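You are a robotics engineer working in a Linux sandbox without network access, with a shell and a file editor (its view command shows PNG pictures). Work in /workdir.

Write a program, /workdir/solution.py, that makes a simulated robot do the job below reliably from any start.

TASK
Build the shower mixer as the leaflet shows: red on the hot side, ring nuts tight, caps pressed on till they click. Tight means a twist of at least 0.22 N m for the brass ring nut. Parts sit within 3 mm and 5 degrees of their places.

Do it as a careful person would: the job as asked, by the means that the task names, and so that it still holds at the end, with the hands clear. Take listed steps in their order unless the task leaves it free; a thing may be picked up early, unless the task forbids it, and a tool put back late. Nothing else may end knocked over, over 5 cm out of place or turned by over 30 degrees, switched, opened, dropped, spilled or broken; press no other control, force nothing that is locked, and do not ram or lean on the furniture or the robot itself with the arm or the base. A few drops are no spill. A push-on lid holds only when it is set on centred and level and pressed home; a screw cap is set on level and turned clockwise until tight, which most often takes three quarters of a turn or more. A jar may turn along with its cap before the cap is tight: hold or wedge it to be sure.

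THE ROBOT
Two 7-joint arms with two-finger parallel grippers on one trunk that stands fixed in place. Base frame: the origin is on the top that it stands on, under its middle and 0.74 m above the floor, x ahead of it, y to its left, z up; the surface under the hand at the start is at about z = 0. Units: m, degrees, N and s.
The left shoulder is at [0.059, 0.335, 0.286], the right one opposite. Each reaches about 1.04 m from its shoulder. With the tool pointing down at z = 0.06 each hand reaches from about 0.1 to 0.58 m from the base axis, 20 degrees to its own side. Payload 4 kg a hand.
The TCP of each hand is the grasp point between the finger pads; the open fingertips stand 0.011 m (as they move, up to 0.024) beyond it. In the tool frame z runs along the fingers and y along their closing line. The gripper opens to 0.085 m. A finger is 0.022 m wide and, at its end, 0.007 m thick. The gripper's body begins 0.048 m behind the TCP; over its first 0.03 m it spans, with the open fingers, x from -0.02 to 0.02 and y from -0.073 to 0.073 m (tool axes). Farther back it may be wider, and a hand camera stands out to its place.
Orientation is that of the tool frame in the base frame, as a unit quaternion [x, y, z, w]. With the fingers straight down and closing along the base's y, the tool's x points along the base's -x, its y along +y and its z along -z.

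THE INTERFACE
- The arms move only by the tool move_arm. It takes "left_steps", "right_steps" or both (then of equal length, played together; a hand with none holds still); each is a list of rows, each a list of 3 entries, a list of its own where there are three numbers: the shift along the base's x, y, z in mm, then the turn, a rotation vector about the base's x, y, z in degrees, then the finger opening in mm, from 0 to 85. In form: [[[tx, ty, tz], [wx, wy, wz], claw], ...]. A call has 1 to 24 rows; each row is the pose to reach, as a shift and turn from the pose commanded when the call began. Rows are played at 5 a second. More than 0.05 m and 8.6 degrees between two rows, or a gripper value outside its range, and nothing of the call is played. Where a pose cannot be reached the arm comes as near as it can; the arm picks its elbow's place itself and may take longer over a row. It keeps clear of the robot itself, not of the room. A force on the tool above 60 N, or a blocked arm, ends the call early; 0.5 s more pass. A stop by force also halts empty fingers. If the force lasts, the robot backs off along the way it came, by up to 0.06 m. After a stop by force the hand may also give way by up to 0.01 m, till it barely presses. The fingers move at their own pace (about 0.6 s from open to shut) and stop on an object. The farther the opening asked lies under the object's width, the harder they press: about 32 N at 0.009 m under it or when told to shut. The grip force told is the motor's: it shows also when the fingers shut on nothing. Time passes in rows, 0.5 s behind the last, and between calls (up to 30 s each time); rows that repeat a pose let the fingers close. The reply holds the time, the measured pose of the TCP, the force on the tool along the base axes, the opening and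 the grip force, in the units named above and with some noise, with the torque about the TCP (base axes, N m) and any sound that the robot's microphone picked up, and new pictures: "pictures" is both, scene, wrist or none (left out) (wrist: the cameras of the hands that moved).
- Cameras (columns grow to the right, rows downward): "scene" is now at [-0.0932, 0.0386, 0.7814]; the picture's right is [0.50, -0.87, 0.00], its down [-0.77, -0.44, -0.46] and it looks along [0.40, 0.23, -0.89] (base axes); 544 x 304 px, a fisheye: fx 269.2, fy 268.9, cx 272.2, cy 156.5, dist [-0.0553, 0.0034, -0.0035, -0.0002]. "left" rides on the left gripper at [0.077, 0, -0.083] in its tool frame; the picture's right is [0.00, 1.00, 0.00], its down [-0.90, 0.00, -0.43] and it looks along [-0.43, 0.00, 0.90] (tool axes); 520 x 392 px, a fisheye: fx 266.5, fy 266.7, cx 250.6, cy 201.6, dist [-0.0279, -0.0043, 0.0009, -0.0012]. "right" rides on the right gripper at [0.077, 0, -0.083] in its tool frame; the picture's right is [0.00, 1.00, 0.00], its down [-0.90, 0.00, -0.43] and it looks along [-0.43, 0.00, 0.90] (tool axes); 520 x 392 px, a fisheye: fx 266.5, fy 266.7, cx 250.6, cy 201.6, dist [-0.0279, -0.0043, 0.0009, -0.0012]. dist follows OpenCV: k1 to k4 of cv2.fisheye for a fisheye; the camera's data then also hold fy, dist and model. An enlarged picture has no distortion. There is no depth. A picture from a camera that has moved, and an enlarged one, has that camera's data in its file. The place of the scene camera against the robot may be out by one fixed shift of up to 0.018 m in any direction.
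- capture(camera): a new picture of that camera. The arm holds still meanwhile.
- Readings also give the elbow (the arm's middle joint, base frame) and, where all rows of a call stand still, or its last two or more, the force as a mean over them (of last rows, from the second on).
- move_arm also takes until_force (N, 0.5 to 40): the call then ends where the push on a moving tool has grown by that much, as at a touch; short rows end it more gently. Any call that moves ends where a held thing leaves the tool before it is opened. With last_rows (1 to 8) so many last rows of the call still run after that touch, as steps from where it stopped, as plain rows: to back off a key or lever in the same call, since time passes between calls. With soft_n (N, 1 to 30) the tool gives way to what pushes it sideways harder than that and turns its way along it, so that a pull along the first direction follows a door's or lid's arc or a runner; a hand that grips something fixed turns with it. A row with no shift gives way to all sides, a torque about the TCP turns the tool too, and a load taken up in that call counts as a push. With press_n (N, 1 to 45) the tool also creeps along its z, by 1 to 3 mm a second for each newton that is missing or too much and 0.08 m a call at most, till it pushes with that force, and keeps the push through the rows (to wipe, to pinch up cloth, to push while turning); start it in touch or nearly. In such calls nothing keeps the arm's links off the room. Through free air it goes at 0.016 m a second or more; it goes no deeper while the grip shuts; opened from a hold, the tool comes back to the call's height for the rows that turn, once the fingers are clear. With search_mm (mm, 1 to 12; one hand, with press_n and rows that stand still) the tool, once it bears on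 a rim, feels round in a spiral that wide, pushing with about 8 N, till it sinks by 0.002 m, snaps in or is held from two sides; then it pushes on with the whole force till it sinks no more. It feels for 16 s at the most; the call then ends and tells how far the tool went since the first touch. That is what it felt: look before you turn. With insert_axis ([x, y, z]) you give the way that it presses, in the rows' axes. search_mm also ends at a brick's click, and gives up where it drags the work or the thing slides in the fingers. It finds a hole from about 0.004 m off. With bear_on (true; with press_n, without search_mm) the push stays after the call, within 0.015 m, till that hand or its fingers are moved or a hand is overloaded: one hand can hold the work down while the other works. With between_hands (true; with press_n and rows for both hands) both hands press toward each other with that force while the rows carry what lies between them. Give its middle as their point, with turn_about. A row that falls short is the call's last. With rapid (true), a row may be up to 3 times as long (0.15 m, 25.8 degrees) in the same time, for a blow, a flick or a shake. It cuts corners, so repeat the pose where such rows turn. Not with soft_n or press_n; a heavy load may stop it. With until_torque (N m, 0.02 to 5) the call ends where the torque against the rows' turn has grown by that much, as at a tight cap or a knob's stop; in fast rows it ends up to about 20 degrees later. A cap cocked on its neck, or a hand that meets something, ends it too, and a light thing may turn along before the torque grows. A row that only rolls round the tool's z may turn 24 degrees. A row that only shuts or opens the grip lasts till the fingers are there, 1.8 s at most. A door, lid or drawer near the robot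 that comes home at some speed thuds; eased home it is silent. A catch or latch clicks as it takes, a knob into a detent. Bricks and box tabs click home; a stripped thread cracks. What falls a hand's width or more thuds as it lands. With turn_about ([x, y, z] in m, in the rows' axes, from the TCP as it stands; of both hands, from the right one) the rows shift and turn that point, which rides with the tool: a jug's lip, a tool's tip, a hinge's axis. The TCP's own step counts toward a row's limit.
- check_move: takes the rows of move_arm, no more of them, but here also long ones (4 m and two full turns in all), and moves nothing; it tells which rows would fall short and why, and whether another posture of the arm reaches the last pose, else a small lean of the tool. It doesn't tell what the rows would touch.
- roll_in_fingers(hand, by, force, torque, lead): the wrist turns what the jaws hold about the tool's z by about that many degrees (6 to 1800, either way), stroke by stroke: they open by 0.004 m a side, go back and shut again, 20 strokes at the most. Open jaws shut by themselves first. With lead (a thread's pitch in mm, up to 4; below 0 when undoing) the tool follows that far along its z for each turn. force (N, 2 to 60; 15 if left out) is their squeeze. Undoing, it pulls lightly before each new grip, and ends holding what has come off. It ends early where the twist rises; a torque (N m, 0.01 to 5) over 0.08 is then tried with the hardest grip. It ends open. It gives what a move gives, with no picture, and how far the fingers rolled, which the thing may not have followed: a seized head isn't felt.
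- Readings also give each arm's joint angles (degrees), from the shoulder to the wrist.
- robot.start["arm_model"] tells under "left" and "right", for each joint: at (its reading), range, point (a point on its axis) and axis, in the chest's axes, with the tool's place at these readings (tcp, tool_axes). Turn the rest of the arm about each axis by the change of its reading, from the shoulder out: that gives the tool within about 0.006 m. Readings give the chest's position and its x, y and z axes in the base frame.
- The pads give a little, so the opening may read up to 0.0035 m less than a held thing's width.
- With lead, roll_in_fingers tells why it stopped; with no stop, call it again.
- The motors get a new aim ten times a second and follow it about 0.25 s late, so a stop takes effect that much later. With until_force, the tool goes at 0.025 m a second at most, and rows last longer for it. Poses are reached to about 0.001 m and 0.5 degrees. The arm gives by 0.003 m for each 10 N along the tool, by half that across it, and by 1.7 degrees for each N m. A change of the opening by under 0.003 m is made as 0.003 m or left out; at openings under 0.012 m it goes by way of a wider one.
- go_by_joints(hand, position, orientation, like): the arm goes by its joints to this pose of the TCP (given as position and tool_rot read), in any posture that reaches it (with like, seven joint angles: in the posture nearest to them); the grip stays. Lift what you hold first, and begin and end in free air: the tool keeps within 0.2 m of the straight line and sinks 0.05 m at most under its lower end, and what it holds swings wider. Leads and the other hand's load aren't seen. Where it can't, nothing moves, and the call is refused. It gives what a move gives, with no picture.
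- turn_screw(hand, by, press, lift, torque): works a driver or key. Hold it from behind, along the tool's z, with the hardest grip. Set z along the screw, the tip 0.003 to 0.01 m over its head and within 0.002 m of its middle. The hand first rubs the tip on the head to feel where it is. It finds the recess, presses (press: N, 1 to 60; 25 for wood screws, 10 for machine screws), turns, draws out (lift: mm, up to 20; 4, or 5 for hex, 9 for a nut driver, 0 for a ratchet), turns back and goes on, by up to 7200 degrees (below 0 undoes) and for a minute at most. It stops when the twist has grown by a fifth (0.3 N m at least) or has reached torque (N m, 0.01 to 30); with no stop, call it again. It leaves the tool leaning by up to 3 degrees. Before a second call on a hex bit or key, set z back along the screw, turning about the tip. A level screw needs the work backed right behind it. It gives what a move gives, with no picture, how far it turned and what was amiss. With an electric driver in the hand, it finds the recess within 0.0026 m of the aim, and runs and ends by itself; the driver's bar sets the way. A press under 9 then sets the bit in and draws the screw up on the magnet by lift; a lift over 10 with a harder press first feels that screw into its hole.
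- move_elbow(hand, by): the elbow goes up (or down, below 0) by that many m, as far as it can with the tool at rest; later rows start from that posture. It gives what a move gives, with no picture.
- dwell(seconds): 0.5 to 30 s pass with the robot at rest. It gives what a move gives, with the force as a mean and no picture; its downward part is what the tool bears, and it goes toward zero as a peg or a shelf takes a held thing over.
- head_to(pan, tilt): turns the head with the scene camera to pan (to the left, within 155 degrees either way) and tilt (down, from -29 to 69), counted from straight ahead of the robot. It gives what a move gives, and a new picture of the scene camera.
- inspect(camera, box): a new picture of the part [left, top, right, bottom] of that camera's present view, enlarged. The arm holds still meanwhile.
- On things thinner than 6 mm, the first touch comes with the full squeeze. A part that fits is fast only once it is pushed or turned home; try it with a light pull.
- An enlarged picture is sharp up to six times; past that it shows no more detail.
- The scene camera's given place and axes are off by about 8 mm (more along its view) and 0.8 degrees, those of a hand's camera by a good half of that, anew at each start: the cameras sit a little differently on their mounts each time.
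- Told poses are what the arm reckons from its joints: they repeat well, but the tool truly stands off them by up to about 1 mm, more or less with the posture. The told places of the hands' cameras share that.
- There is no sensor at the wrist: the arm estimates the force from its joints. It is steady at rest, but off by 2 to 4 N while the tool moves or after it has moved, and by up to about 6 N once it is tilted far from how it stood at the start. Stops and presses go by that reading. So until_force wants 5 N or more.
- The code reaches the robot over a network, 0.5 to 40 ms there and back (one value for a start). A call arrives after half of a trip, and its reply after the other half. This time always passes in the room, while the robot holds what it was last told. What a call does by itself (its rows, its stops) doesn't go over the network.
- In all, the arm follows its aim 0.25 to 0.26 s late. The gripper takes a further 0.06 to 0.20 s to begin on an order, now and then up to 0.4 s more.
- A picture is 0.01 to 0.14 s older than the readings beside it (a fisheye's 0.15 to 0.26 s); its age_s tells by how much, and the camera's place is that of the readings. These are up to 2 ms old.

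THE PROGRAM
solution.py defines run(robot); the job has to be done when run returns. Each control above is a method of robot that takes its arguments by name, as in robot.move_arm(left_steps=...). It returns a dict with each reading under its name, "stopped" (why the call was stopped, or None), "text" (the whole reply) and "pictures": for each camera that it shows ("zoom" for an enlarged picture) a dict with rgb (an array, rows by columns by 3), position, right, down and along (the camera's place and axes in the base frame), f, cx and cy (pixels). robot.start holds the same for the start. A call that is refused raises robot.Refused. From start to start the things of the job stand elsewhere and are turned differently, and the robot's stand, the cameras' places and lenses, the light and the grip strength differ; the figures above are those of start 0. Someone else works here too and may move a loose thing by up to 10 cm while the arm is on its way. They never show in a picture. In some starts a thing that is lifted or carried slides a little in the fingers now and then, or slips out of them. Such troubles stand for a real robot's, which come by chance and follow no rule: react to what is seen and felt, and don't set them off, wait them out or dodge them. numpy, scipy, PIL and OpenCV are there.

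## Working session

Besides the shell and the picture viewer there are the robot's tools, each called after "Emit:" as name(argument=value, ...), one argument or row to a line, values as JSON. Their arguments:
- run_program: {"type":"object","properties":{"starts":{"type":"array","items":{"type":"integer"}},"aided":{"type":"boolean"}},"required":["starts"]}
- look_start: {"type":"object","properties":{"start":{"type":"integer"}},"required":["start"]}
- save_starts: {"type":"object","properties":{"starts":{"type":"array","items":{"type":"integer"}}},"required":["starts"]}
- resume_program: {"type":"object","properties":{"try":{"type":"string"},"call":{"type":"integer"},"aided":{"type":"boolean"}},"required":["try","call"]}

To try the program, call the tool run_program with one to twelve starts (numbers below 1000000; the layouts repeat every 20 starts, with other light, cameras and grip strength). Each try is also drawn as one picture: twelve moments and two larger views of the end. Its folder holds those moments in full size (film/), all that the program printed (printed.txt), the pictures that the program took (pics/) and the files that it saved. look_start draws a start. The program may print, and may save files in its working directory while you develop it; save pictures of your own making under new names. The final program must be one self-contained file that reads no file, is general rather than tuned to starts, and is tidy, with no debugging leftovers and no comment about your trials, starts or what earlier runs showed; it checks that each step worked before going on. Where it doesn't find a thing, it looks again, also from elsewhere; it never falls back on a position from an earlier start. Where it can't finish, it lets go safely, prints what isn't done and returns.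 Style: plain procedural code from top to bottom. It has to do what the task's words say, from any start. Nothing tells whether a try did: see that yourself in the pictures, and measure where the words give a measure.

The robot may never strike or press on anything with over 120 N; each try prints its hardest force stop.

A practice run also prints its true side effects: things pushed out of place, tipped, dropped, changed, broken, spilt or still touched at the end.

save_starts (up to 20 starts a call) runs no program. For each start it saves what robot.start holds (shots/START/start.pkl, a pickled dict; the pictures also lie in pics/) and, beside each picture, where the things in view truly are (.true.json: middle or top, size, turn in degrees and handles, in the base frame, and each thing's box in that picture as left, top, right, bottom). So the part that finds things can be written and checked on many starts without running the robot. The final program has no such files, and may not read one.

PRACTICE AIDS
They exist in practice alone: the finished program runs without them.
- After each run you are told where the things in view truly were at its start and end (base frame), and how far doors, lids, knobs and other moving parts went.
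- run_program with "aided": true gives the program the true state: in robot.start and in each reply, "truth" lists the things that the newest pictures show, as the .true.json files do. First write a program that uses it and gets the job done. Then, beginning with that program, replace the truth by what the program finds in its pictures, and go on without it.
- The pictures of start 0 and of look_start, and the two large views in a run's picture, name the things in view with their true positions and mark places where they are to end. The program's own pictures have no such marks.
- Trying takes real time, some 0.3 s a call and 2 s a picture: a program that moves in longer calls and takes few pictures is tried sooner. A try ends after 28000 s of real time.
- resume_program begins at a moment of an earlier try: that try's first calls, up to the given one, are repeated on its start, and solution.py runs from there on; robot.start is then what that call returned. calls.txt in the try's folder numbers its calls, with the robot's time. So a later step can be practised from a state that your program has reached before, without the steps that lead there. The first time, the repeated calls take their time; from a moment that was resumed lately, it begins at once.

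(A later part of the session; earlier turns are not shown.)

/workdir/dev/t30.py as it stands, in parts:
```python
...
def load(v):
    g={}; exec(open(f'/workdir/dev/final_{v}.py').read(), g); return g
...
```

Emit:
run_program(
  starts=[171,191,89,90,92,95,96,97,98,99],
)

```text
start 171: the program ran to its end; ended at 1138 s after 439 calls; force stops 0; side effects: none; picture: runs/046_start171/film.png
truly, at the start (base frame, m): red mixer cartridge middle [0.342, 0.299, 0.04], turned -46.0 degrees; white mixer cartridge middle [0.3, 0.37, 0.037], turned -90.0 degrees; blue mixer cartridge middle [0.3, 0.49, 0.044], turned -90.0 degrees; chrome cover plate middle [0.3, -0.12, 0.015], turned -90.0 degrees; chrome sleeve middle [0.351, 0.026, 0.007], turned 104.0 degrees; black fluted handle middle [0.16, -0.045, 0.015], turned -90.0 degrees; chrome sleeve middle [0.228, -0.12, 0.011], turned -90.0 degrees; black fluted handle middle [0.16, -0.125, 0.015], turned -90.0 degrees; brass ring nut middle [0.228, 0.497, 0.011], turned -90.0 degrees; brass ring nut middle [0.228, 0.43, 0.011], turned -90.0 degrees; brass ring nut middle [0.228, 0.362, 0.011], turned -90.0 degrees; red index cap middle [0.162, 0.395, 0.011], turned -90.0 degrees; blue index cap middle [0.162, 0.465, 0.011], turned -90.0 degrees; chrome diverter cap middle [0.19, -0.2, 0.016], turned -90.0 degrees; teal beach shorts middle [0.484, 0.591, 0.034], its own corners (two of the hem, then the upper outer ends) [[0.439, 0.601, 0.001], [0.447, 0.472, 0.001], [0.552, 0.472, 0.006], [0.577, 0.621, 0.002]], the middle of its top edge [0.504, 0.515, 0.001], 18% lying open; shower mixer leaflet middle [0.49, 0.188, 0.133], turned -88.0 degrees
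truly, at the end (base frame, m): red mixer cartridge middle [0.261, 0.244, 0.076], turned 104.0 degrees; white mixer cartridge middle [0.261, 0.169, 0.069], turned 98.0 degrees; blue mixer cartridge middle [0.261, 0.094, 0.076], turned -173.0 degrees; chrome cover plate middle [0.261, 0.169, 0.066], turned -90.0 degrees; chrome sleeve middle [0.261, 0.094, 0.078], turned -128.0 degrees; black fluted handle middle [0.261, 0.094, 0.097], turned -90.0 degrees; chrome sleeve middle [0.261, 0.244, 0.078], turned 112.0 degrees; black fluted handle middle [0.261, 0.244, 0.097], turned -75.0 degrees; brass ring nut middle [0.261, 0.17, 0.055], turned -117.0 degrees; brass ring nut middle [0.26, 0.245, 0.055], turned -134.0 degrees; brass ring nut middle [0.261, 0.095, 0.055], turned -11.0 degrees; red index cap middle [0.261, 0.244, 0.115], turned 120.0 degrees; blue index cap middle [0.261, 0.094, 0.115], turned -8.0 degrees; chrome diverter cap middle [0.261, 0.169, 0.099], turned -62.0 degrees; teal beach shorts middle [0.484, 0.591, 0.034], its own corners (two of the hem, then the upper outer ends) [[0.439, 0.601, 0.001], [0.447, 0.472, 0.001], [0.552, 0.472, 0.006], [0.577, 0.621, 0.002]], the middle of its top edge [0.504, 0.515, 0.001], 18% lying open; cartridge tray middle [0.23, 0.43, 0.006], turned -90.0 degrees
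The mixer is built.

start 191: the program ran to its end; ended at 1117 s after 416 calls; force stops 0; side effects: none; picture: runs/046_start191/film.png
truly, at the start (base frame, m): red mixer cartridge middle [0.342, 0.299, 0.04], turned -46.0 degrees; white mixer cartridge middle [0.3, 0.37, 0.037], turned -90.0 degrees; blue mixer cartridge middle [0.3, 0.49, 0.044], turned -90.0 degrees; chrome cover plate middle [0.3, -0.12, 0.015], turned -90.0 degrees; chrome sleeve middle [0.351, 0.026, 0.007], turned 104.0 degrees; black fluted handle middle [0.16, -0.045, 0.015], turned -90.0 degrees; chrome sleeve middle [0.228, -0.12, 0.011], turned -90.0 degrees; black fluted handle middle [0.16, -0.125, 0.015], turned -90.0 degrees; brass ring nut middle [0.228, 0.497, 0.011], turned -90.0 degrees; brass ring nut middle [0.228, 0.43, 0.011], turned -90.0 degrees; brass ring nut middle [0.228, 0.362, 0.011], turned -90.0 degrees; red index cap middle [0.162, 0.395, 0.011], turned -90.0 degrees; blue index cap middle [0.162, 0.465, 0.011], turned -90.0 degrees; chrome diverter cap middle [0.19, -0.2, 0.016], turned -90.0 degrees; teal beach shorts middle [0.484, 0.591, 0.034], its own corners (two of the hem, then the upper outer ends) [[0.439, 0.601, 0.001], [0.447, 0.472, 0.001], [0.552, 0.472, 0.006], [0.577, 0.621, 0.002]], the middle of its top edge [0.504, 0.515, 0.001], 18% lying open; shower mixer leaflet middle [0.49, 0.188, 0.133], turned -88.0 degrees
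truly, at the end (base frame, m): red mixer cartridge middle [0.261, 0.244, 0.076], turned 104.0 degrees; white mixer cartridge middle [0.261, 0.169, 0.069], turned 98.0 degrees; blue mixer cartridge middle [0.261, 0.094, 0.076], turned -172.0 degrees; chrome cover plate middle [0.262, 0.17, 0.066], turned -90.0 degrees; chrome sleeve middle [0.261, 0.094, 0.078], turned -121.0 degrees; black fluted handle middle [0.261, 0.094, 0.097], turned -105.0 degrees; chrome sleeve middle [0.261, 0.244, 0.078], turned 113.0 degrees; black fluted handle middle [0.262, 0.244, 0.097], turned -90.0 degrees; brass ring nut middle [0.261, 0.244, 0.055], turned 175.0 degrees; brass ring nut middle [0.261, 0.169, 0.055], turned -86.0 degrees; brass ring nut middle [0.261, 0.094, 0.055], turned -97.0 degrees; red index cap middle [0.261, 0.244, 0.115], turned -31.0 degrees; blue index cap middle [0.261, 0.094, 0.115], turned 51.0 degrees; chrome diverter cap middle [0.261, 0.169, 0.099], turned -87.0 degrees; teal beach shorts middle [0.484, 0.591, 0.034], its own corners (two of the hem, then the upper outer ends) [[0.439, 0.601, 0.001], [0.447, 0.472, 0.001], [0.552, 0.472, 0.006], [0.577, 0.621, 0.002]], the middle of its top edge [0.504, 0.515, 0.001], 18% lying open; cartridge tray middle [0.23, 0.43, 0.006], turned -90.0 degrees
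The mixer is built.

start 89: the program ran to its end; ended at 1001 s after 397 calls; force stops 0; side effects: none; picture: runs/046_start89/film.png
truly, at the start (base frame, m): red mixer cartridge middle [0.402, 0.334, 0.04], turned 63.0 degrees; white mixer cartridge middle [0.35, 0.32, 0.037], turned -90.0 degrees; blue mixer cartridge middle [0.35, 0.44, 0.044], turned -90.0 degrees; chrome cover plate middle [0.355, -0.159, 0.015], turned -86.0 degrees; chrome sleeve middle [0.278, -0.094, 0.011], turned -86.0 degrees; black fluted handle middle [0.21, -0.093, 0.015], turned -86.0 degrees; chrome sleeve middle [0.283, -0.164, 0.011], turned -86.0 degrees; black fluted handle middle [0.215, -0.173, 0.015], turned -86.0 degrees; brass ring nut middle [0.278, 0.447, 0.011], turned -90.0 degrees; brass ring nut middle [0.278, 0.38, 0.011], turned -90.0 degrees; brass ring nut middle [0.278, 0.312, 0.011], turned -90.0 degrees; red index cap middle [0.212, 0.345, 0.011], turned -90.0 degrees; blue index cap middle [0.212, 0.415, 0.011], turned -90.0 degrees; chrome diverter cap middle [0.251, -0.246, 0.016], turned -86.0 degrees; shower mixer leaflet middle [0.552, 0.097, 0.133], turned -91.0 degrees; shower mixer body middle [0.31, 0.12, 0.029], turned -90.0 degrees
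truly, at the end (base frame, m): red mixer cartridge middle [0.311, 0.195, 0.076], turned -177.0 degrees; white mixer cartridge middle [0.31, 0.12, 0.069], turned -135.0 degrees; blue mixer cartridge middle [0.311, 0.045, 0.076], turned -158.0 degrees; chrome cover plate middle [0.311, 0.12, 0.066], turned -90.0 degrees; chrome sleeve middle [0.311, 0.196, 0.078], turned -86.0 degrees; black fluted handle middle [0.31, 0.196, 0.097], turned -71.0 degrees; chrome sleeve middle [0.31, 0.045, 0.078], turned 94.0 degrees; black fluted handle middle [0.31, 0.045, 0.097], turned -116.0 degrees; brass ring nut middle [0.31, 0.195, 0.055], turned -97.0 degrees; brass ring nut middle [0.31, 0.045, 0.055], turned -111.0 degrees; brass ring nut middle [0.31, 0.12, 0.055], turned -142.0 degrees; red index cap middle [0.311, 0.195, 0.115], turned 151.0 degrees; blue index cap middle [0.311, 0.045, 0.115], turned 83.0 degrees; chrome diverter cap middle [0.31, 0.12, 0.099], turned -74.0 degrees; teal beach shorts middle [0.534, 0.54, 0.034], its own corners (two of the hem, then the upper outer ends) [[0.488, 0.551, 0.001], [0.497, 0.422, 0.001], [0.602, 0.422, 0.006], [0.627, 0.571, 0.002]], the middle of its top edge [0.554, 0.465, 0.001], 18% lying open; cartridge tray middle [0.28, 0.38, 0.006], turned -90.0 degrees
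The mixer is built.

start 90: the program ran to its end; ended at 1027 s after 410 calls; force stops 0; side effects: none; picture: runs/046_start90/film.png
truly, at the start (base frame, m): red mixer cartridge middle [0.41, 0.245, 0.04], turned -178.0 degrees; white mixer cartridge middle [0.35, 0.32, 0.037], turned -90.0 degrees; blue mixer cartridge middle [0.35, 0.44, 0.044], turned -90.0 degrees; chrome cover plate middle [0.35, -0.165, 0.015], turned -95.0 degrees; chrome sleeve middle [0.284, -0.089, 0.011], turned -95.0 degrees; black fluted handle middle [0.217, -0.079, 0.015], turned -95.0 degrees; chrome sleeve middle [0.278, -0.159, 0.011], turned -95.0 degrees; black fluted handle middle [0.21, -0.158, 0.015], turned -95.0 degrees; brass ring nut middle [0.278, 0.447, 0.011], turned -90.0 degrees; brass ring nut middle [0.278, 0.38, 0.011], turned -90.0 degrees; brass ring nut middle [0.278, 0.312, 0.011], turned -90.0 degrees; red index cap middle [0.212, 0.345, 0.011], turned -90.0 degrees; blue index cap middle [0.212, 0.415, 0.011], turned -90.0 degrees; chrome diverter cap middle [0.234, -0.236, 0.016], turned -95.0 degrees; teal beach shorts middle [0.534, 0.54, 0.034], its own corners (two of the hem, then the upper outer ends) [[0.488, 0.551, 0.001], [0.497, 0.422, 0.001], [0.602, 0.422, 0.006], [0.627, 0.571, 0.002]], the middle of its top edge [0.554, 0.465, 0.001], 18% lying open; shower mixer leaflet middle [0.554, 0.123, 0.133], turned -89.0 degrees
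truly, at the end (base frame, m): red mixer cartridge middle [0.311, 0.195, 0.076], turned -42.0 degrees; white mixer cartridge middle [0.311, 0.12, 0.069], turned -136.0 degrees; blue mixer cartridge middle [0.311, 0.044, 0.076], turned -157.0 degrees; chrome cover plate middle [0.312, 0.119, 0.066], turned -90.0 degrees; chrome sleeve middle [0.311, 0.195, 0.078], turned -82.0 degrees; black fluted handle middle [0.311, 0.195, 0.097], turned -72.0 degrees; chrome sleeve middle [0.311, 0.044, 0.078], turned 93.0 degrees; black fluted handle middle [0.31, 0.044, 0.097], turned -117.0 degrees; brass ring nut middle [0.311, 0.195, 0.055], turned -88.0 degrees; brass ring nut middle [0.31, 0.045, 0.055], turned -156.0 degrees; brass ring nut middle [0.311, 0.12, 0.055], turned -144.0 degrees; red index cap middle [0.311, 0.195, 0.115], turned 151.0 degrees; blue index cap middle [0.311, 0.044, 0.115], turned 13.0 degrees; chrome diverter cap middle [0.311, 0.12, 0.099], turned -73.0 degrees; teal beach shorts middle [0.534, 0.54, 0.034], its own corners (two of the hem, then the upper outer ends) [[0.488, 0.551, 0.001], [0.497, 0.422, 0.001], [0.602, 0.422, 0.006], [0.627, 0.571, 0.002]], the middle of its top edge [0.554, 0.465, 0.001], 18% lying open; cartridge tray middle [0.28, 0.38, 0.006], turned -90.0 degrees
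The mixer is built.

start 92: the program ran to its end; ended at 1054 s after 405 calls; force stops 0; side effects: none; picture: runs/046_start92/film.png
truly, at the start (base frame, m): red mixer cartridge middle [0.409, 0.355, 0.04], turned -66.0 degrees; white mixer cartridge middle [0.35, 0.308, 0.037], turned -94.0 degrees; blue mixer cartridge middle [0.358, 0.427, 0.044], turned -94.0 degrees; chrome cover plate middle [0.35, -0.17, 0.015], turned -90.0 degrees; chrome sleeve middle [0.278, -0.1, 0.011], turned -90.0 degrees; black fluted handle middle [0.21, -0.095, 0.015], turned -90.0 degrees; chrome sleeve middle [0.278, -0.17, 0.011], turned -90.0 degrees; black fluted handle middle [0.21, -0.175, 0.015], turned -90.0 degrees; brass ring nut middle [0.287, 0.44, 0.011], turned -94.0 degrees; brass ring nut middle [0.283, 0.372, 0.011], turned -94.0 degrees; brass ring nut middle [0.278, 0.305, 0.011], turned -94.0 degrees; red index cap middle [0.214, 0.342, 0.011], turned -94.0 degrees; blue index cap middle [0.219, 0.412, 0.011], turned -94.0 degrees; chrome diverter cap middle [0.24, -0.25, 0.016], turned -90.0 degrees; teal beach shorts middle [0.534, 0.54, 0.034], its own corners (two of the hem, then the upper outer ends) [[0.488, 0.551, 0.001], [0.497, 0.422, 0.001], [0.602, 0.422, 0.006], [0.627, 0.571, 0.002]], the middle of its top edge [0.554, 0.465, 0.001], 18% lying open; shower mixer leaflet middle [0.535, 0.102, 0.133], turned -90.0 degrees
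truly, at the end (base frame, m): red mixer cartridge middle [0.31, 0.195, 0.076], turned 106.0 degrees; white mixer cartridge middle [0.31, 0.119, 0.069], turned -139.0 degrees; blue mixer cartridge middle [0.311, 0.044, 0.076], turned -146.0 degrees; chrome cover plate middle [0.311, 0.12, 0.066], turned -90.0 degrees; chrome sleeve middle [0.31, 0.195, 0.078], turned -90.0 degrees; black fluted handle middle [0.31, 0.195, 0.097], turned -157.0 degrees; chrome sleeve middle [0.31, 0.045, 0.078], turned 90.0 degrees; black fluted handle middle [0.311, 0.044, 0.097], turned -105.0 degrees; brass ring nut middle [0.31, 0.195, 0.055], turned -93.0 degrees; brass ring nut middle [0.31, 0.045, 0.055], turned -153.0 degrees; brass ring nut middle [0.31, 0.12, 0.055], turned -136.0 degrees; red index cap middle [0.31, 0.195, 0.115], turned 41.0 degrees; blue index cap middle [0.311, 0.044, 0.115], turned 46.0 degrees; chrome diverter cap middle [0.31, 0.119, 0.099], turned -75.0 degrees; teal beach shorts middle [0.534, 0.54, 0.034], its own corners (two of the hem, then the upper outer ends) [[0.488, 0.551, 0.001], [0.497, 0.422, 0.001], [0.602, 0.422, 0.006], [0.627, 0.571, 0.002]], the middle of its top edge [0.554, 0.465, 0.001], 18% lying open; cartridge tray middle [0.284, 0.372, 0.006], turned -94.0 degrees
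The mixer is built.

start 95: the program ran to its end; ended at 1090 s after 444 calls; force stops 0; side effects: none; picture: runs/046_start95/film.png
truly, at the start (base frame, m): red mixer cartridge middle [0.408, 0.457, 0.04], turned -109.0 degrees; white mixer cartridge middle [0.368, 0.399, 0.037], turned -164.0 degrees; blue mixer cartridge middle [0.348, 0.537, 0.044], turned -91.0 degrees; chrome cover plate middle [0.344, -0.081, 0.015], turned -94.0 degrees; chrome sleeve middle [0.286, 0.008, 0.011], turned -176.0 degrees; black fluted handle middle [0.209, 0.003, 0.015], turned -94.0 degrees; chrome sleeve middle [0.272, -0.076, 0.011], turned -94.0 degrees; black fluted handle middle [0.204, -0.077, 0.015], turned -94.0 degrees; brass ring nut middle [0.276, 0.546, 0.011], turned -91.0 degrees; brass ring nut middle [0.275, 0.478, 0.011], turned -91.0 degrees; brass ring nut middle [0.274, 0.411, 0.011], turned -91.0 degrees; red index cap middle [0.208, 0.444, 0.011], turned -91.0 degrees; blue index cap middle [0.21, 0.514, 0.011], turned -91.0 degrees; chrome diverter cap middle [0.229, -0.154, 0.016], turned -94.0 degrees; teal beach shorts middle [0.534, 0.64, 0.034], its own corners (two of the hem, then the upper outer ends) [[0.489, 0.651, 0.001], [0.497, 0.522, 0.001], [0.602, 0.522, 0.006], [0.627, 0.671, 0.002]], the middle of its top edge [0.554, 0.565, 0.001], 18% lying open; cartridge tray middle [0.277, 0.478, 0.006], turned -91.0 degrees
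truly, at the end (base frame, m): red mixer cartridge middle [0.31, 0.295, 0.076], turned 71.0 degrees; white mixer cartridge middle [0.31, 0.219, 0.069], turned 148.0 degrees; blue mixer cartridge middle [0.311, 0.144, 0.076], turned -166.0 degrees; chrome cover plate middle [0.311, 0.22, 0.066], turned -90.0 degrees; chrome sleeve middle [0.31, 0.295, 0.078], turned 94.0 degrees; black fluted handle middle [0.31, 0.145, 0.097], turned -72.0 degrees; chrome sleeve middle [0.311, 0.144, 0.078], turned -94.0 degrees; black fluted handle middle [0.31, 0.295, 0.097], turned -54.0 degrees; brass ring nut middle [0.31, 0.295, 0.055], turned 100.0 degrees; brass ring nut middle [0.31, 0.22, 0.055], turned 120.0 degrees; brass ring nut middle [0.31, 0.145, 0.055], turned -112.0 degrees; red index cap middle [0.31, 0.295, 0.115], turned 21.0 degrees; blue index cap middle [0.311, 0.144, 0.115], turned 18.0 degrees; chrome diverter cap middle [0.31, 0.219, 0.099], turned -70.0 degrees; cartridge tray middle [0.277, 0.478, 0.006], turned -91.0 degrees; teal beach shorts middle [0.534, 0.64, 0.034], its own corners (two of the hem, then the upper outer ends) [[0.489, 0.651, 0.001], [0.497, 0.522, 0.001], [0.602, 0.522, 0.006], [0.627, 0.671, 0.002]], the middle of its top edge [0.554, 0.565, 0.001], 18% lying open
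The mixer is built.

start 96: the program ran to its end; ended at 1044 s after 437 calls; force stops 0; side effects: none; picture: runs/046_start96/film.png
truly, at the start (base frame, m): red mixer cartridge middle [0.33, 0.303, 0.044], turned 35.0 degrees; white mixer cartridge middle [0.41, 0.295, 0.033], turned -86.0 degrees; blue mixer cartridge middle [0.345, 0.447, 0.044], turned -89.0 degrees; chrome cover plate middle [0.358, -0.159, 0.015], turned -90.0 degrees; chrome sleeve middle [0.286, -0.089, 0.011], turned -90.0 degrees; black fluted handle middle [0.218, -0.083, 0.015], turned -90.0 degrees; chrome sleeve middle [0.286, -0.159, 0.011], turned -90.0 degrees; black fluted handle middle [0.218, -0.163, 0.015], turned -90.0 degrees; brass ring nut middle [0.273, 0.453, 0.011], turned -89.0 degrees; brass ring nut middle [0.274, 0.386, 0.011], turned -89.0 degrees; brass ring nut middle [0.275, 0.318, 0.011], turned -89.0 degrees; red index cap middle [0.209, 0.35, 0.011], turned -89.0 degrees; blue index cap middle [0.208, 0.42, 0.011], turned -89.0 degrees; chrome diverter cap middle [0.247, -0.239, 0.016], turned -90.0 degrees; shower mixer leaflet middle [0.549, 0.105, 0.133], turned -88.0 degrees; shower mixer body middle [0.31, 0.12, 0.029], turned -90.0 degrees
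truly, at the end (base frame, m): red mixer cartridge middle [0.311, 0.195, 0.076], turned 21.0 degrees; white mixer cartridge middle [0.31, 0.119, 0.069], turned 27.0 degrees; blue mixer cartridge middle [0.311, 0.045, 0.076], turned -164.0 degrees; chrome cover plate middle [0.312, 0.119, 0.066], turned -90.0 degrees; chrome sleeve middle [0.31, 0.044, 0.078], turned -90.0 degrees; black fluted handle middle [0.311, 0.195, 0.097], turned -68.0 degrees; chrome sleeve middle [0.31, 0.195, 0.078], turned -90.0 degrees; black fluted handle middle [0.311, 0.045, 0.097], turned -121.0 degrees; brass ring nut middle [0.31, 0.195, 0.055], turned -94.0 degrees; brass ring nut middle [0.31, 0.045, 0.055], turned -109.0 degrees; brass ring nut middle [0.31, 0.12, 0.055], turned -140.0 degrees; red index cap middle [0.311, 0.195, 0.115], turned 152.0 degrees; blue index cap middle [0.311, 0.045, 0.115], turned 82.0 degrees; chrome diverter cap middle [0.31, 0.119, 0.099], turned -75.0 degrees; teal beach shorts middle [0.534, 0.54, 0.034], its own corners (two of the hem, then the upper outer ends) [[0.488, 0.551, 0.001], [0.497, 0.422, 0.001], [0.602, 0.422, 0.006], [0.627, 0.571, 0.002]], the middle of its top edge [0.554, 0.465, 0.001], 18% lying open; cartridge tray middle [0.276, 0.386, 0.006], turned -89.0 degrees
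The mixer is built.

start 97: the program ran to its end; ended at 1125 s after 452 calls; force stops 0; side effects: none; picture: runs/046_start97/film.png
truly, at the start (base frame, m): red mixer cartridge middle [0.35, 0.38, 0.044], turned -90.0 degrees; white mixer cartridge middle [0.403, 0.355, 0.033], turned 169.0 degrees; blue mixer cartridge middle [0.35, 0.44, 0.044], turned -90.0 degrees; chrome cover plate middle [0.35, -0.17, 0.015], turned -90.0 degrees; chrome sleeve middle [0.278, -0.1, 0.011], turned -90.0 degrees; black fluted handle middle [0.21, -0.095, 0.015], turned -90.0 degrees; chrome sleeve middle [0.278, -0.17, 0.011], turned -90.0 degrees; black fluted handle middle [0.21, -0.175, 0.015], turned -90.0 degrees; brass ring nut middle [0.278, 0.448, 0.011], turned -90.0 degrees; brass ring nut middle [0.278, 0.38, 0.011], turned -90.0 degrees; brass ring nut middle [0.278, 0.313, 0.011], turned -90.0 degrees; red index cap middle [0.212, 0.345, 0.011], turned -90.0 degrees; blue index cap middle [0.212, 0.415, 0.011], turned -90.0 degrees; chrome diverter cap middle [0.24, -0.25, 0.016], turned -90.0 degrees; shower mixer leaflet middle [0.541, 0.092, 0.133], turned -90.0 degrees; teal beach shorts middle [0.534, 0.541, 0.034], its own corners (two of the hem, then the upper outer ends) [[0.488, 0.551, 0.001], [0.497, 0.422, 0.001], [0.601, 0.423, 0.006], [0.627, 0.571, 0.002]], the middle of its top edge [0.554, 0.465, 0.001], 18% lying open
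truly, at the end (base frame, m): red mixer cartridge middle [0.311, 0.195, 0.076], turned -75.0 degrees; white mixer cartridge middle [0.311, 0.12, 0.069], turned -26.0 degrees; blue mixer cartridge middle [0.31, 0.045, 0.076], turned -157.0 degrees; chrome cover plate middle [0.312, 0.12, 0.066], turned -90.0 degrees; chrome sleeve middle [0.311, 0.195, 0.078], turned -90.0 degrees; black fluted handle middle [0.311, 0.195, 0.097], turned -173.0 degrees; chrome sleeve middle [0.31, 0.045, 0.078], turned -148.0 degrees; black fluted handle middle [0.31, 0.044, 0.097], turned -120.0 degrees; brass ring nut middle [0.311, 0.195, 0.055], turned -89.0 degrees; brass ring nut middle [0.31, 0.045, 0.055], turned -111.0 degrees; brass ring nut middle [0.31, 0.12, 0.055], turned -134.0 degrees; red index cap middle [0.311, 0.195, 0.115], turned 149.0 degrees; blue index cap middle [0.31, 0.045, 0.115], turned 76.0 degrees; chrome diverter cap middle [0.311, 0.12, 0.099], turned -75.0 degrees; teal beach shorts middle [0.534, 0.541, 0.034], its own corners (two of the hem, then the upper outer ends) [[0.488, 0.551, 0.001], [0.497, 0.422, 0.001], [0.601, 0.423, 0.006], [0.627, 0.571, 0.002]], the middle of its top edge [0.554, 0.465, 0.001], 18% lying open; cartridge tray middle [0.28, 0.38, 0.006], turned -90.0 degrees
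The mixer is built.

start 98: the program ran to its end; ended at 1030 s after 407 calls; force stops 0; side effects: none; picture: runs/046_start98/film.png
truly, at the start (base frame, m): red mixer cartridge middle [0.404, 0.291, 0.04], turned 63.0 degrees; white mixer cartridge middle [0.35, 0.32, 0.037], turned -90.0 degrees; blue mixer cartridge middle [0.35, 0.44, 0.044], turned -90.0 degrees; chrome cover plate middle [0.359, -0.16, 0.015], turned -86.0 degrees; chrome sleeve middle [0.282, -0.096, 0.011], turned -86.0 degrees; black fluted handle middle [0.213, -0.096, 0.015], turned -86.0 degrees; chrome sleeve middle [0.287, -0.166, 0.011], turned -86.0 degrees; black fluted handle middle [0.22, -0.176, 0.015], turned -86.0 degrees; brass ring nut middle [0.278, 0.447, 0.011], turned -90.0 degrees; brass ring nut middle [0.278, 0.38, 0.011], turned -90.0 degrees; brass ring nut middle [0.278, 0.312, 0.011], turned -90.0 degrees; red index cap middle [0.212, 0.345, 0.011], turned -90.0 degrees; blue index cap middle [0.212, 0.415, 0.011], turned -90.0 degrees; chrome diverter cap middle [0.255, -0.248, 0.016], turned -86.0 degrees; teal beach shorts middle [0.534, 0.54, 0.034], its own corners (two of the hem, then the upper outer ends) [[0.488, 0.551, 0.001], [0.497, 0.422, 0.001], [0.602, 0.422, 0.006], [0.627, 0.571, 0.002]], the middle of its top edge [0.554, 0.465, 0.001], 18% lying open; shower mixer leaflet middle [0.545, 0.104, 0.133], turned -87.0 degrees
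truly, at the end (base frame, m): red mixer cartridge middle [0.31, 0.195, 0.076], turned -171.0 degrees; white mixer cartridge middle [0.31, 0.12, 0.069], turned -136.0 degrees; blue mixer cartridge middle [0.31, 0.045, 0.076], turned -158.0 degrees; chrome cover plate middle [0.31, 0.12, 0.066], turned -91.0 degrees; chrome sleeve middle [0.31, 0.195, 0.078], turned -93.0 degrees; black fluted handle middle [0.31, 0.195, 0.097], turned -168.0 degrees; chrome sleeve middle [0.31, 0.045, 0.078], turned 94.0 degrees; black fluted handle middle [0.309, 0.045, 0.097], turned -124.0 degrees; brass ring nut middle [0.31, 0.195, 0.055], turned -89.0 degrees; brass ring nut middle [0.31, 0.045, 0.055], turned -153.0 degrees; brass ring nut middle [0.31, 0.12, 0.055], turned -144.0 degrees; red index cap middle [0.31, 0.195, 0.115], turned 150.0 degrees; blue index cap middle [0.31, 0.045, 0.115], turned 22.0 degrees; chrome diverter cap middle [0.31, 0.12, 0.099], turned -72.0 degrees; teal beach shorts middle [0.534, 0.54, 0.034], its own corners (two of the hem, then the upper outer ends) [[0.488, 0.551, 0.001], [0.497, 0.422, 0.001], [0.602, 0.422, 0.006], [0.627, 0.571, 0.002]], the middle of its top edge [0.554, 0.465, 0.001], 18% lying open; cartridge tray middle [0.28, 0.38, 0.006], turned -90.0 degrees
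The mixer is built.

start 99: the program ran to its end; ended at 996 s after 398 calls; force stops 0; side effects: none; picture: runs/046_start99/film.png
truly, at the start (base frame, m): red mixer cartridge middle [0.35, 0.48, 0.044], turned -90.0 degrees; white mixer cartridge middle [0.405, 0.464, 0.033], turned -100.0 degrees; blue mixer cartridge middle [0.35, 0.54, 0.044], turned -90.0 degrees; chrome cover plate middle [0.347, -0.056, 0.015], turned -87.0 degrees; chrome sleeve middle [0.282, 0.021, 0.011], turned 80.0 degrees; black fluted handle middle [0.203, 0.012, 0.015], turned -87.0 degrees; chrome sleeve middle [0.275, -0.06, 0.011], turned -87.0 degrees; black fluted handle middle [0.207, -0.068, 0.015], turned -87.0 degrees; brass ring nut middle [0.278, 0.547, 0.011], turned -90.0 degrees; brass ring nut middle [0.278, 0.48, 0.011], turned -90.0 degrees; brass ring nut middle [0.295, 0.407, 0.011], turned -4.0 degrees; red index cap middle [0.212, 0.445, 0.011], turned -90.0 degrees; blue index cap middle [0.212, 0.515, 0.011], turned -90.0 degrees; chrome diverter cap middle [0.241, -0.142, 0.016], turned -87.0 degrees; teal beach shorts middle [0.534, 0.64, 0.034], its own corners (two of the hem, then the upper outer ends) [[0.489, 0.651, 0.001], [0.497, 0.522, 0.001], [0.602, 0.522, 0.006], [0.627, 0.671, 0.002]], the middle of its top edge [0.554, 0.565, 0.001], 18% lying open; shower mixer leaflet middle [0.534, 0.204, 0.133], turned -92.0 degrees
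truly, at the end (base frame, m): red mixer cartridge middle [0.311, 0.295, 0.076], turned -52.0 degrees; white mixer cartridge middle [0.311, 0.22, 0.069], turned 42.0 degrees; blue mixer cartridge middle [0.311, 0.144, 0.076], turned -172.0 degrees; chrome cover plate middle [0.311, 0.22, 0.066], turned -90.0 degrees; chrome sleeve middle [0.31, 0.295, 0.078], turned 147.0 degrees; black fluted handle middle [0.312, 0.144, 0.097], turned -87.0 degrees; chrome sleeve middle [0.311, 0.144, 0.078], turned -87.0 degrees; black fluted handle middle [0.311, 0.294, 0.097], turned -72.0 degrees; brass ring nut middle [0.311, 0.22, 0.055], turned 137.0 degrees; brass ring nut middle [0.311, 0.295, 0.055], turned -138.0 degrees; brass ring nut middle [0.311, 0.145, 0.055], turned -26.0 degrees; red index cap middle [0.311, 0.295, 0.115], turned 21.0 degrees; blue index cap middle [0.311, 0.144, 0.115], turned 105.0 degrees; chrome diverter cap middle [0.311, 0.22, 0.099], turned -65.0 degrees; cartridge tray middle [0.28, 0.48, 0.006], turned -90.0 degrees; teal beach shorts middle [0.534, 0.64, 0.034], its own corners (two of the hem, then the upper outer ends) [[0.489, 0.651, 0.001], [0.497, 0.522, 0.001], [0.602, 0.522, 0.006], [0.627, 0.671, 0.002]], the middle of its top edge [0.554, 0.565, 0.001], 18% lying open
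The mixer is built.
```

```bash
cd /workdir && cmp solution.py dev/final_v8.py && echo same && python3 dev/seq.py 046; cat dev/seq.py; cat dev/sheet.py
```

```text
same
046_start171 views 84 rolls 6 overviews at [(41, (6, 36))]
046_start191 views 79 rolls 6 overviews at []
046_start89 views 77 rolls 6 overviews at []
046_start90 views 79 rolls 6 overviews at []
046_start92 views 79 rolls 6 overviews at [(19, (19, 37))]
046_start95 views 88 rolls 6 overviews at [(19, (12, 49)), (20, (12, 22)), (21, (12, -7)), (39, (11, 48))]
046_start96 views 84 rolls 6 overviews at []
046_start97 views 90 rolls 6 overviews at [(28, (13, 39)), (29, (13, 12)), (30, (13, -17)), (63, (11, -17))]
046_start98 views 79 rolls 6 overviews at []
046_start99 views 79 rolls 6 overviews at [(27, (11, 55))]
import sys, json, glob, numpy as np, os
for d in sorted(glob.glob(f'/workdir/runs/{sys.argv[1]}_start*')):
    out=[]
    for f in sorted(glob.glob(d+'/pics/*.json')):
        j=json.load(open(f)); 
        if 'zoom' not in f: continue
        p=np.array(j['position']); a=np.array(j['along'])
        h = 0.02
        q=p+a*(h-p[2])/a[2]
        out.append((os.path.basename(f)[:3], p[2], q))
    hi=[i for i,o in enumerate(out) if o[1]>0.4]
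    calls=open(d+'/calls.txt').read()
    print(os.path.basename(d), 'views', len(out), 'rolls', calls.count('roll_in'), 'overviews at', [(i, tuple((out[i][2][:2]*100).round().astype(int).tolist())) for i in hi if i>13])
import sys, glob, cv2, numpy as np
rows=[]
for spec in sys.argv[1:]:
    run, idx = spec.split(':')
    fs=[f for f in sorted(glob.glob(f'/workdir/runs/{run}/pics/*.png')) if 'zoom' in f]
    row=[]
    for i in idx.split(','):
        im=cv2.imread(fs[int(i)]); s=220/max(im.shape[:2]); im=cv2.resize(im,None,fx=s,fy=s,interpolation=cv2.INTER_AREA)
        t=np.zeros((220,220,3),np.uint8); t[:im.shape[0],:im.shape[1]]=im[:220,:220]
        cv2.putText(t,f'{run[-2:]}:{i}',(3,16),0,0.55,(0,255,255),2); row.append(t)
    rows.append(np.hstack(row+[np.zeros((220,220,3),np.uint8)]*(7-len(row))))
cv2.imwrite('/workdir/v/a.png',np.vstack(rows))
```

```bash
cd /workdir && python3 dev/sheet.py 046_start171:37,38,39,40,41,42,43 046_start92:15,16,17,18,19,20,21 046_start95:16,17,18,19,22,23,24 046_start95:35,36,37,38,39,40,41 046_start97:25,26,27,28,31,32,33 046_start97:59,60,61,62,63,64,65 046_start99:23,24,25,26,27,28,29; for d in runs/046_start*; do echo "== $d"; cat $d/printed.txt | head -20; done; ls runs/046_start96; head -5 runs/046_start96/calls.txt
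```

```text
== runs/046_start171
The mixer is built.
== runs/046_start191
The mixer is built.
== runs/046_start89
The mixer is built.
== runs/046_start90
The mixer is built.
== runs/046_start92
The mixer is built.
== runs/046_start95
The mixer is built.
== runs/046_start96
The mixer is built.
== runs/046_start97
The mixer is built.
== runs/046_start98
The mixer is built.
== runs/046_start99
The mixer is built.
calls.txt
film
film.png
pics
printed.txt
solution.py
1 2.9 s go_by_joints
2 7.5 s go_by_joints
3 14.2 s go_by_joints
4 15.2 s dwell
5 15.2 s inspect
```

View /workdir/v/a.png

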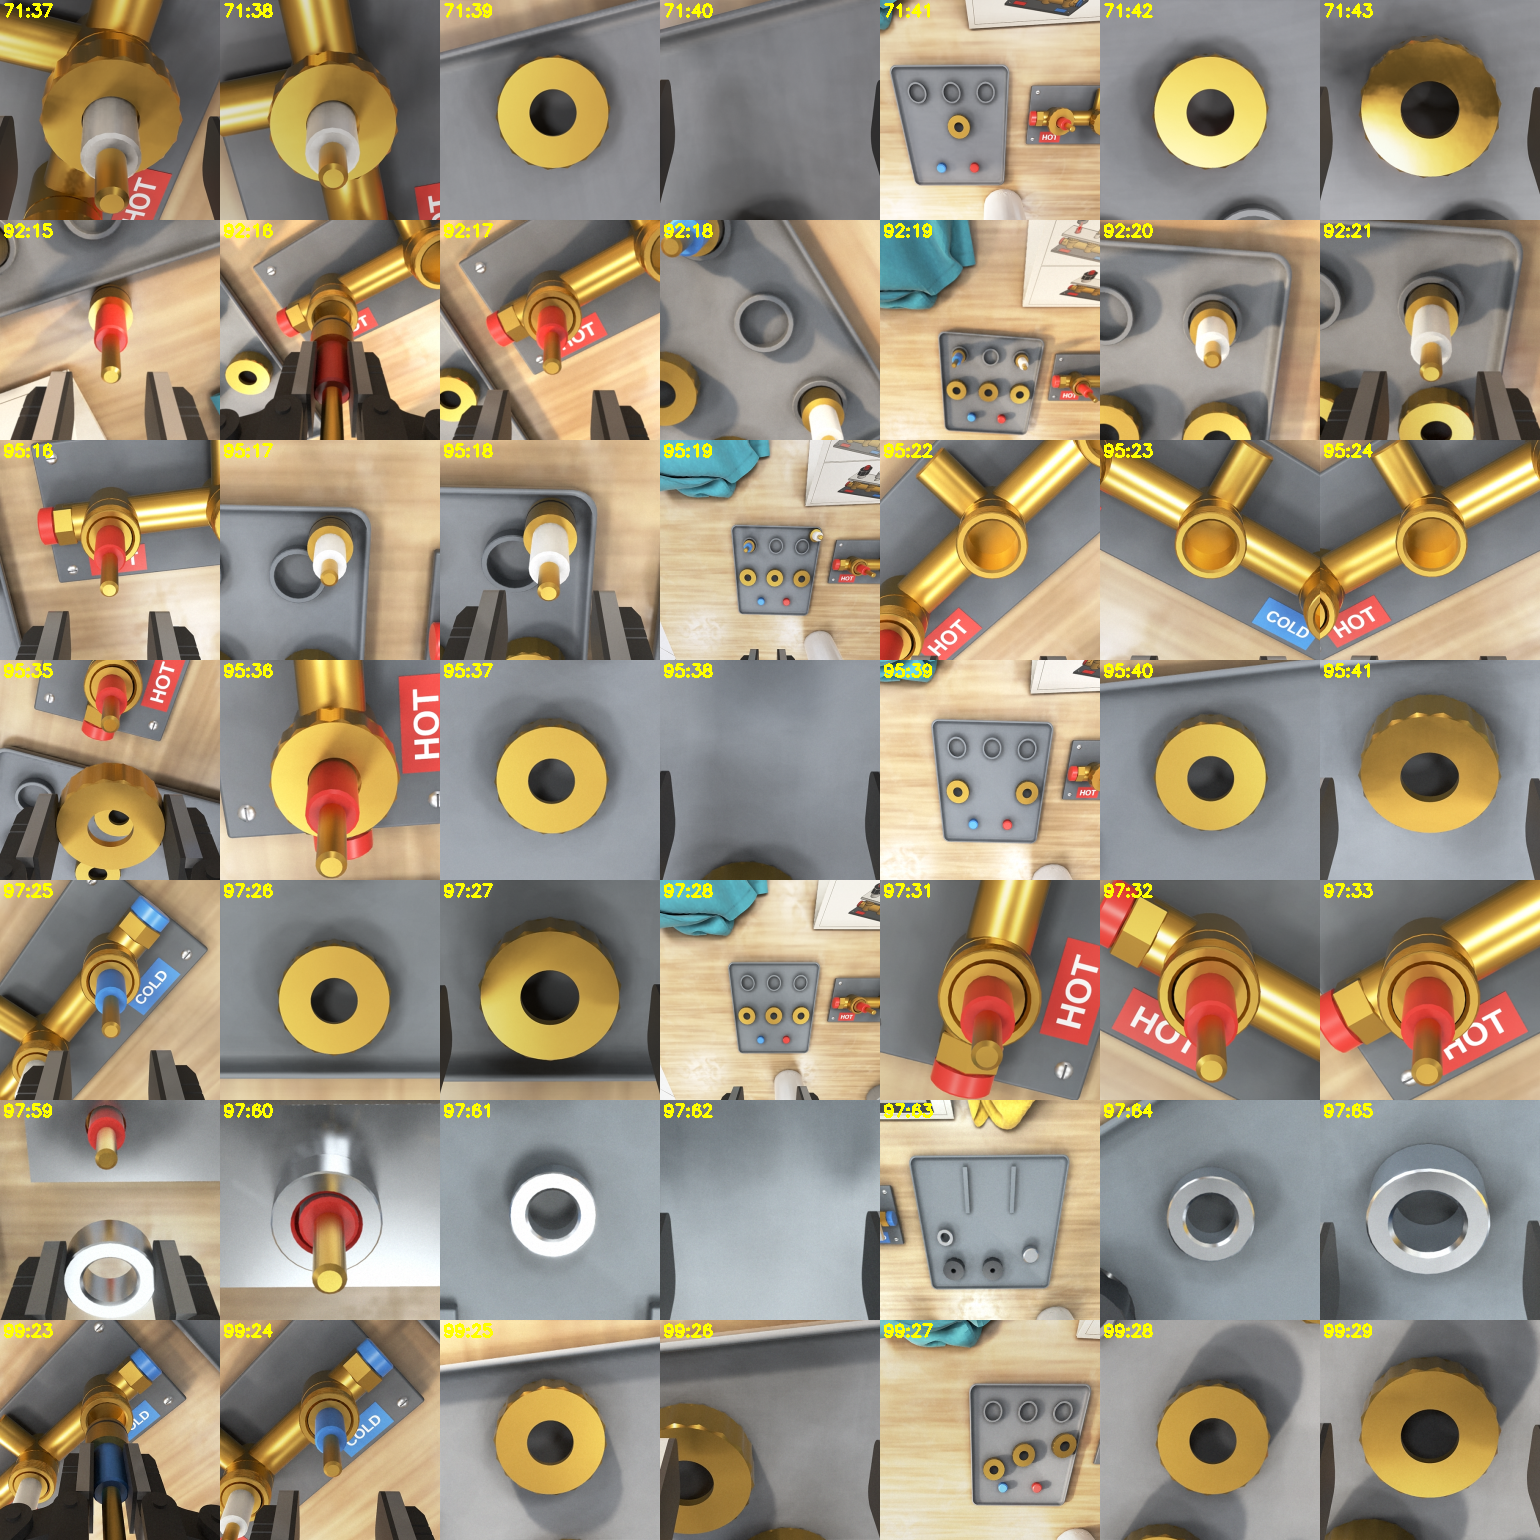

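```bash
cd /workdir && python3 - <<'E'
import glob, json, numpy as np, os
for s in (96,98):
    fs=[f for f in sorted(glob.glob(f'runs/046_start{s}/pics/*.json')) if 'zoom' in f]
    o=[]
    for i,f in enumerate(fs):
        j=json.load(open(f)); p=np.array(j['position']); a=np.array(j['along'])
        q=p+a*(0.02-p[2])/a[2]
        o.append(f"{i}:({q[0]*100:.0f},{q[1]*100:.0f},z{p[2]*100:.0f})")
    print(s,' '.join(o)); print()
E
python3 dev/sheet.py 046_start95:17,18,19,25,26,27,28 046_start97:26,27,28,34,35,36,37
grep -n "def \|slip" solution.py | sed -n 1,140p
```

```text
96 0:(12,16,z42) 1:(37,12,z25) 2:(36,5,z32) 3:(29,5,z23) 4:(24,12,z32) 5:(30,16,z25) 6:(30,7,z25) 7:(24,9,z32) 8:(25,16,z23) 9:(32,20,z32) 10:(36,13,z25) 11:(13,39,z42) 12:(13,12,z42) 13:(13,-17,z42) 14:(29,31,z27) 15:(32,31,z20) 16:(30,20,z20) 17:(28,21,z25) 18:(45,31,z27) 19:(41,30,z18) 20:(30,13,z20) 21:(29,14,z25) 22:(31,43,z27) 23:(34,44,z20) 24:(30,5,z21) 25:(29,7,z25) 26:(27,47,z28) 27:(27,43,z15) 28:(30,23,z25) 29:(31,20,z26) 30:(29,23,z27) 31:(31,19,z18) 32:(29,22,z25) 33:(29,16,z27) 34:(31,19,z18) 35:(28,17,z25) 36:(28,27,z27) 37:(27,34,z13) 38:(28,8,z23) 39:(32,16,z25) 40:(27,38,z29) 41:(28,41,z15) 42:(30,2,z26) 43:(31,5,z27) 44:(28,1,z27) 45:(31,4,z18) 46:(31,8,z25) 47:(36,-20,z27) 48:(36,-14,z13) 49:(24,9,z23) 50:(24,9,z23) 51:(31,8,z25) 52:(24,-16,z27) 53:(31,-16,z13) 54:(25,19,z24) 55:(27,20,z25) 56:(24,-9,z27) 57:(31,-9,z13) 58:(25,4,z24) 59:(27,4,z25) 60:(18,-11,z27) 61:(23,-7,z14) 62:(28,14,z24) 63:(29,17,z25) 64:(18,-15,z27) 65:(24,-17,z14) 66:(27,9,z24) 67:(29,7,z25) 68:(19,37,z30) 69:(19,37,z16) 70:(31,19,z27) 71:(33,21,z28) 72:(33,16,z27) 73:(33,16,z27) 74:(18,42,z30) 75:(18,42,z16) 76:(31,5,z27) 77:(33,3,z28) 78:(30,9,z27) 79:(30,9,z27) 80:(24,-20,z27) 81:(25,-26,z14) 82:(28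,16,z23) 83:(29,15,z25)

98 0:(13,16,z42) 1:(36,12,z25) 2:(36,5,z32) 3:(28,5,z23) 4:(23,12,z32) 5:(29,16,z25) 6:(30,7,z25) 7:(24,9,z32) 8:(25,16,z23) 9:(32,20,z32) 10:(36,13,z25) 11:(13,39,z42) 12:(13,12,z42) 13:(12,-17,z42) 14:(45,31,z27) 15:(41,29,z20) 16:(30,20,z20) 17:(28,21,z25) 18:(31,32,z27) 19:(35,32,z19) 20:(30,13,z20) 21:(29,14,z25) 22:(31,43,z27) 23:(34,44,z20) 24:(30,5,z21) 25:(29,7,z25) 26:(28,46,z28) 27:(28,42,z15) 28:(30,23,z25) 29:(31,20,z26) 30:(29,23,z27) 31:(31,19,z18) 32:(34,19,z25) 33:(28,27,z27) 34:(27,33,z13) 35:(28,7,z23) 36:(30,15,z25) 37:(28,38,z29) 38:(27,40,z15) 39:(30,2,z26) 40:(31,5,z27) 41:(28,1,z27) 42:(31,4,z18) 43:(30,8,z25) 44:(36,-21,z27) 45:(36,-14,z13) 46:(24,9,z23) 47:(24,9,z23) 48:(31,8,z25) 49:(24,-10,z27) 50:(30,-9,z13) 51:(25,19,z24) 52:(27,19,z25) 53:(31,-17,z28) 54:(26,-17,z14) 55:(26,4,z25) 56:(29,5,z26) 57:(24,-12,z28) 58:(20,-8,z15) 59:(29,15,z25) 60:(30,18,z26) 61:(18,-17,z27) 62:(24,-18,z14) 63:(27,9,z24) 64:(29,7,z25) 65:(19,36,z30) 66:(19,36,z16) 67:(31,19,z27) 68:(33,20,z28) 69:(20,42,z29) 70:(19,41,z16) 71:(30,6,z27) 72:(31,3,z27) 73:(24,-21,z27) 74:(26,-27,z14) 75:(28,16,z23) 76:(29,15,z25) 77:(29,16,z27) 78:(29,16,z27)

81:def call(control, **arguments):
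91:def reading(hand, name):
95:def tool_pose(hand):
99:def attitude(heading, lean=0.0):
104:def posture(hand, position, axes, swivel):
114:    def three_joints(turn, sign):
124:def pose_of(hand, joints):
134:def posture_for(hand, *poses):
150:def turn_between(first, second):
154:def keep_aim(hand, position, axes):
163:def play(hand, poses, **options):
176:def eased(count):
182:def line(hand, position, axes=None, step=0.03, hold=1, **options):
192:def rise(hand, height=CRUISE):
200:def leaflet_at(height):
205:def clearance(hand, joints):
214:def route(hand, goal):
230:def cruise(hand, position, axes):
248:def travel(hand, position, axes):
257:def park(hand):
264:def set_opening(hand, opening, by_way_of=()):
272:def tip_reach(opening):
278:def hand_boxes(opening):
294:def camera_of(picture, mount):
303:def project(camera, points):
315:def edge_map(rgb, faintest=1.6):
328:def make_view(hand, picture, tool, opening):
334:def take_view(hand, point, radius):
351:def picture_at(view, points):
357:def pixel_size(view, point):
361:def blurred(view, blur):
367:def doubled(normals):
373:def agreement(view, pixels, normals, blur):
382:def height_of(shape):
386:def radius_of(shape):
393:def middle_of(shape, pose):
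397:def tilt_of(axes):
401:def upended(shape, pose):
406:def solids_of(shape):
413:def surface(shape):
439:def lowest_of(shape, pose):
443:def section_mask(name):
453:def hidden(view, points, things):
475:def outline(view, shape, pose, among=()):
510:def draw(view, pose, points, tangents):
519:def search(view, shape, pose, directions, span, among=()):
535:def refine(view, shape, pose, slack, frame=LEVEL, among=()):
540:    def posed(x):
564:def best_of(fits):
568:def locate(view, shape, pose, span, slack, frame=LEVEL, among=()):
576:def ring_map(view, name, height, middle, span, pitch):
592:def peaks(scores, count, apart=7):
598:def turned(yaw):
602:def yaw_of(axes):
606:def row_guesses(view, shape, height, middle, span):
622:def tint_at(view, points):
626:def colour_at(view, points):
636:def colour_of(view, shape, pose):
658:def stem_shows(view, shape, pose):
665:def spot_parts(view, middle, span):
685:def even_weights(normals, evenness):
691:def fit_fallen(view, shape, pose, tries):
713:def guess_fallen(view, shape, middle, tilt):
743:def spot_fallen(view, shape, middle):
750:def new_edges(first, view, ground):
757:def spot_rectangle(view, shape, middle, yaw):
766:def working_hand():
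770:def look_down(point, radius, headings=(0,), aside=0.1, height=0.42):
784:def find_body():
801:def fit_mount(hand, sights):
803:    def errors(x):
819:def calibrate(hand, turn):
848:def socket_at(socket, height):
853:def seat_of(shape, socket):
857:def follow_body(view):
874:def tray_at(position):
881:def ground_at(position):
890:def may_be(shape, colour, position):
896:def scan(view, middle, span):
919:def overlap(first, second):
928:def survey(heading):
946:def changed_places():
963:def could_lie(view, shape, colour, pose):
972:def fit_guesses(view, shape, colour, guesses, span):
979:def find_fallen(shape, colour, places):
1011:def obstacles(near, without, room=0.06):
1023:def crowding(position, axes, boxes, clouds):
1034:def pose_cost(hand, position, axes, boxes, clouds):
1042:def holds_of(shape):
1049:def grip_pose(shape, pose, turn, lean, hold=0):
1066:def failures_at(place):
1071:def stand_off(shape, heading):
1078:def best_heading(hand, shape, pose, lean, clouds, hold=0, placing=False):
1093:def plan_grip(part, seat, leans=LEANS):
1109:def plan_turn(part):
1131:def plan_release(hand, shape, grip, lean):
1153:def mixer():
1158:def sight_part(hand, part, span):
1175:def close_on(hand, position, axes, width, leeway):
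1186:def pick(hand, part, heading, lean, hold=0):
1194:    def aim(height):
1208:def holding(hand):
1212:def held_pose(hand, grip):
1218:def tool_for(grip, pose):
1224:def sight_held(hand, view, shape, grip):
1243:def let_go(hand):
1248:def touch_down(hand):
1254:def set_down(hand, shape, grip, lean):
1266:def put_back(hand, part, grip, heading, lean):
1277:def forget(part):
1281:def look_round(point):
1286:def known_parts(shape, colour):
1290:def stand_up(shape, colour):
1320:def find_parts(shape, colour):
1322:    def ready():
1335:def offer(hand, shape, socket, grip, heading, lean):
1382:def push_cartridge(hand, shape, grip):
1394:def push_cap(hand, forces):
1402:def press_cap(part):
1417:def tighten(hand):
1426:def make_fast(hand, shape, grip):
1433:def on_mixer(hand, shape, socket):
1448:def fetch_and_fit(shape, colour, socket):
1477:def refit(part, socket):
1488:def install(shape, colour, socket):
1508:def begin(robot):
1515:def build():
1521:def run(robot):
```

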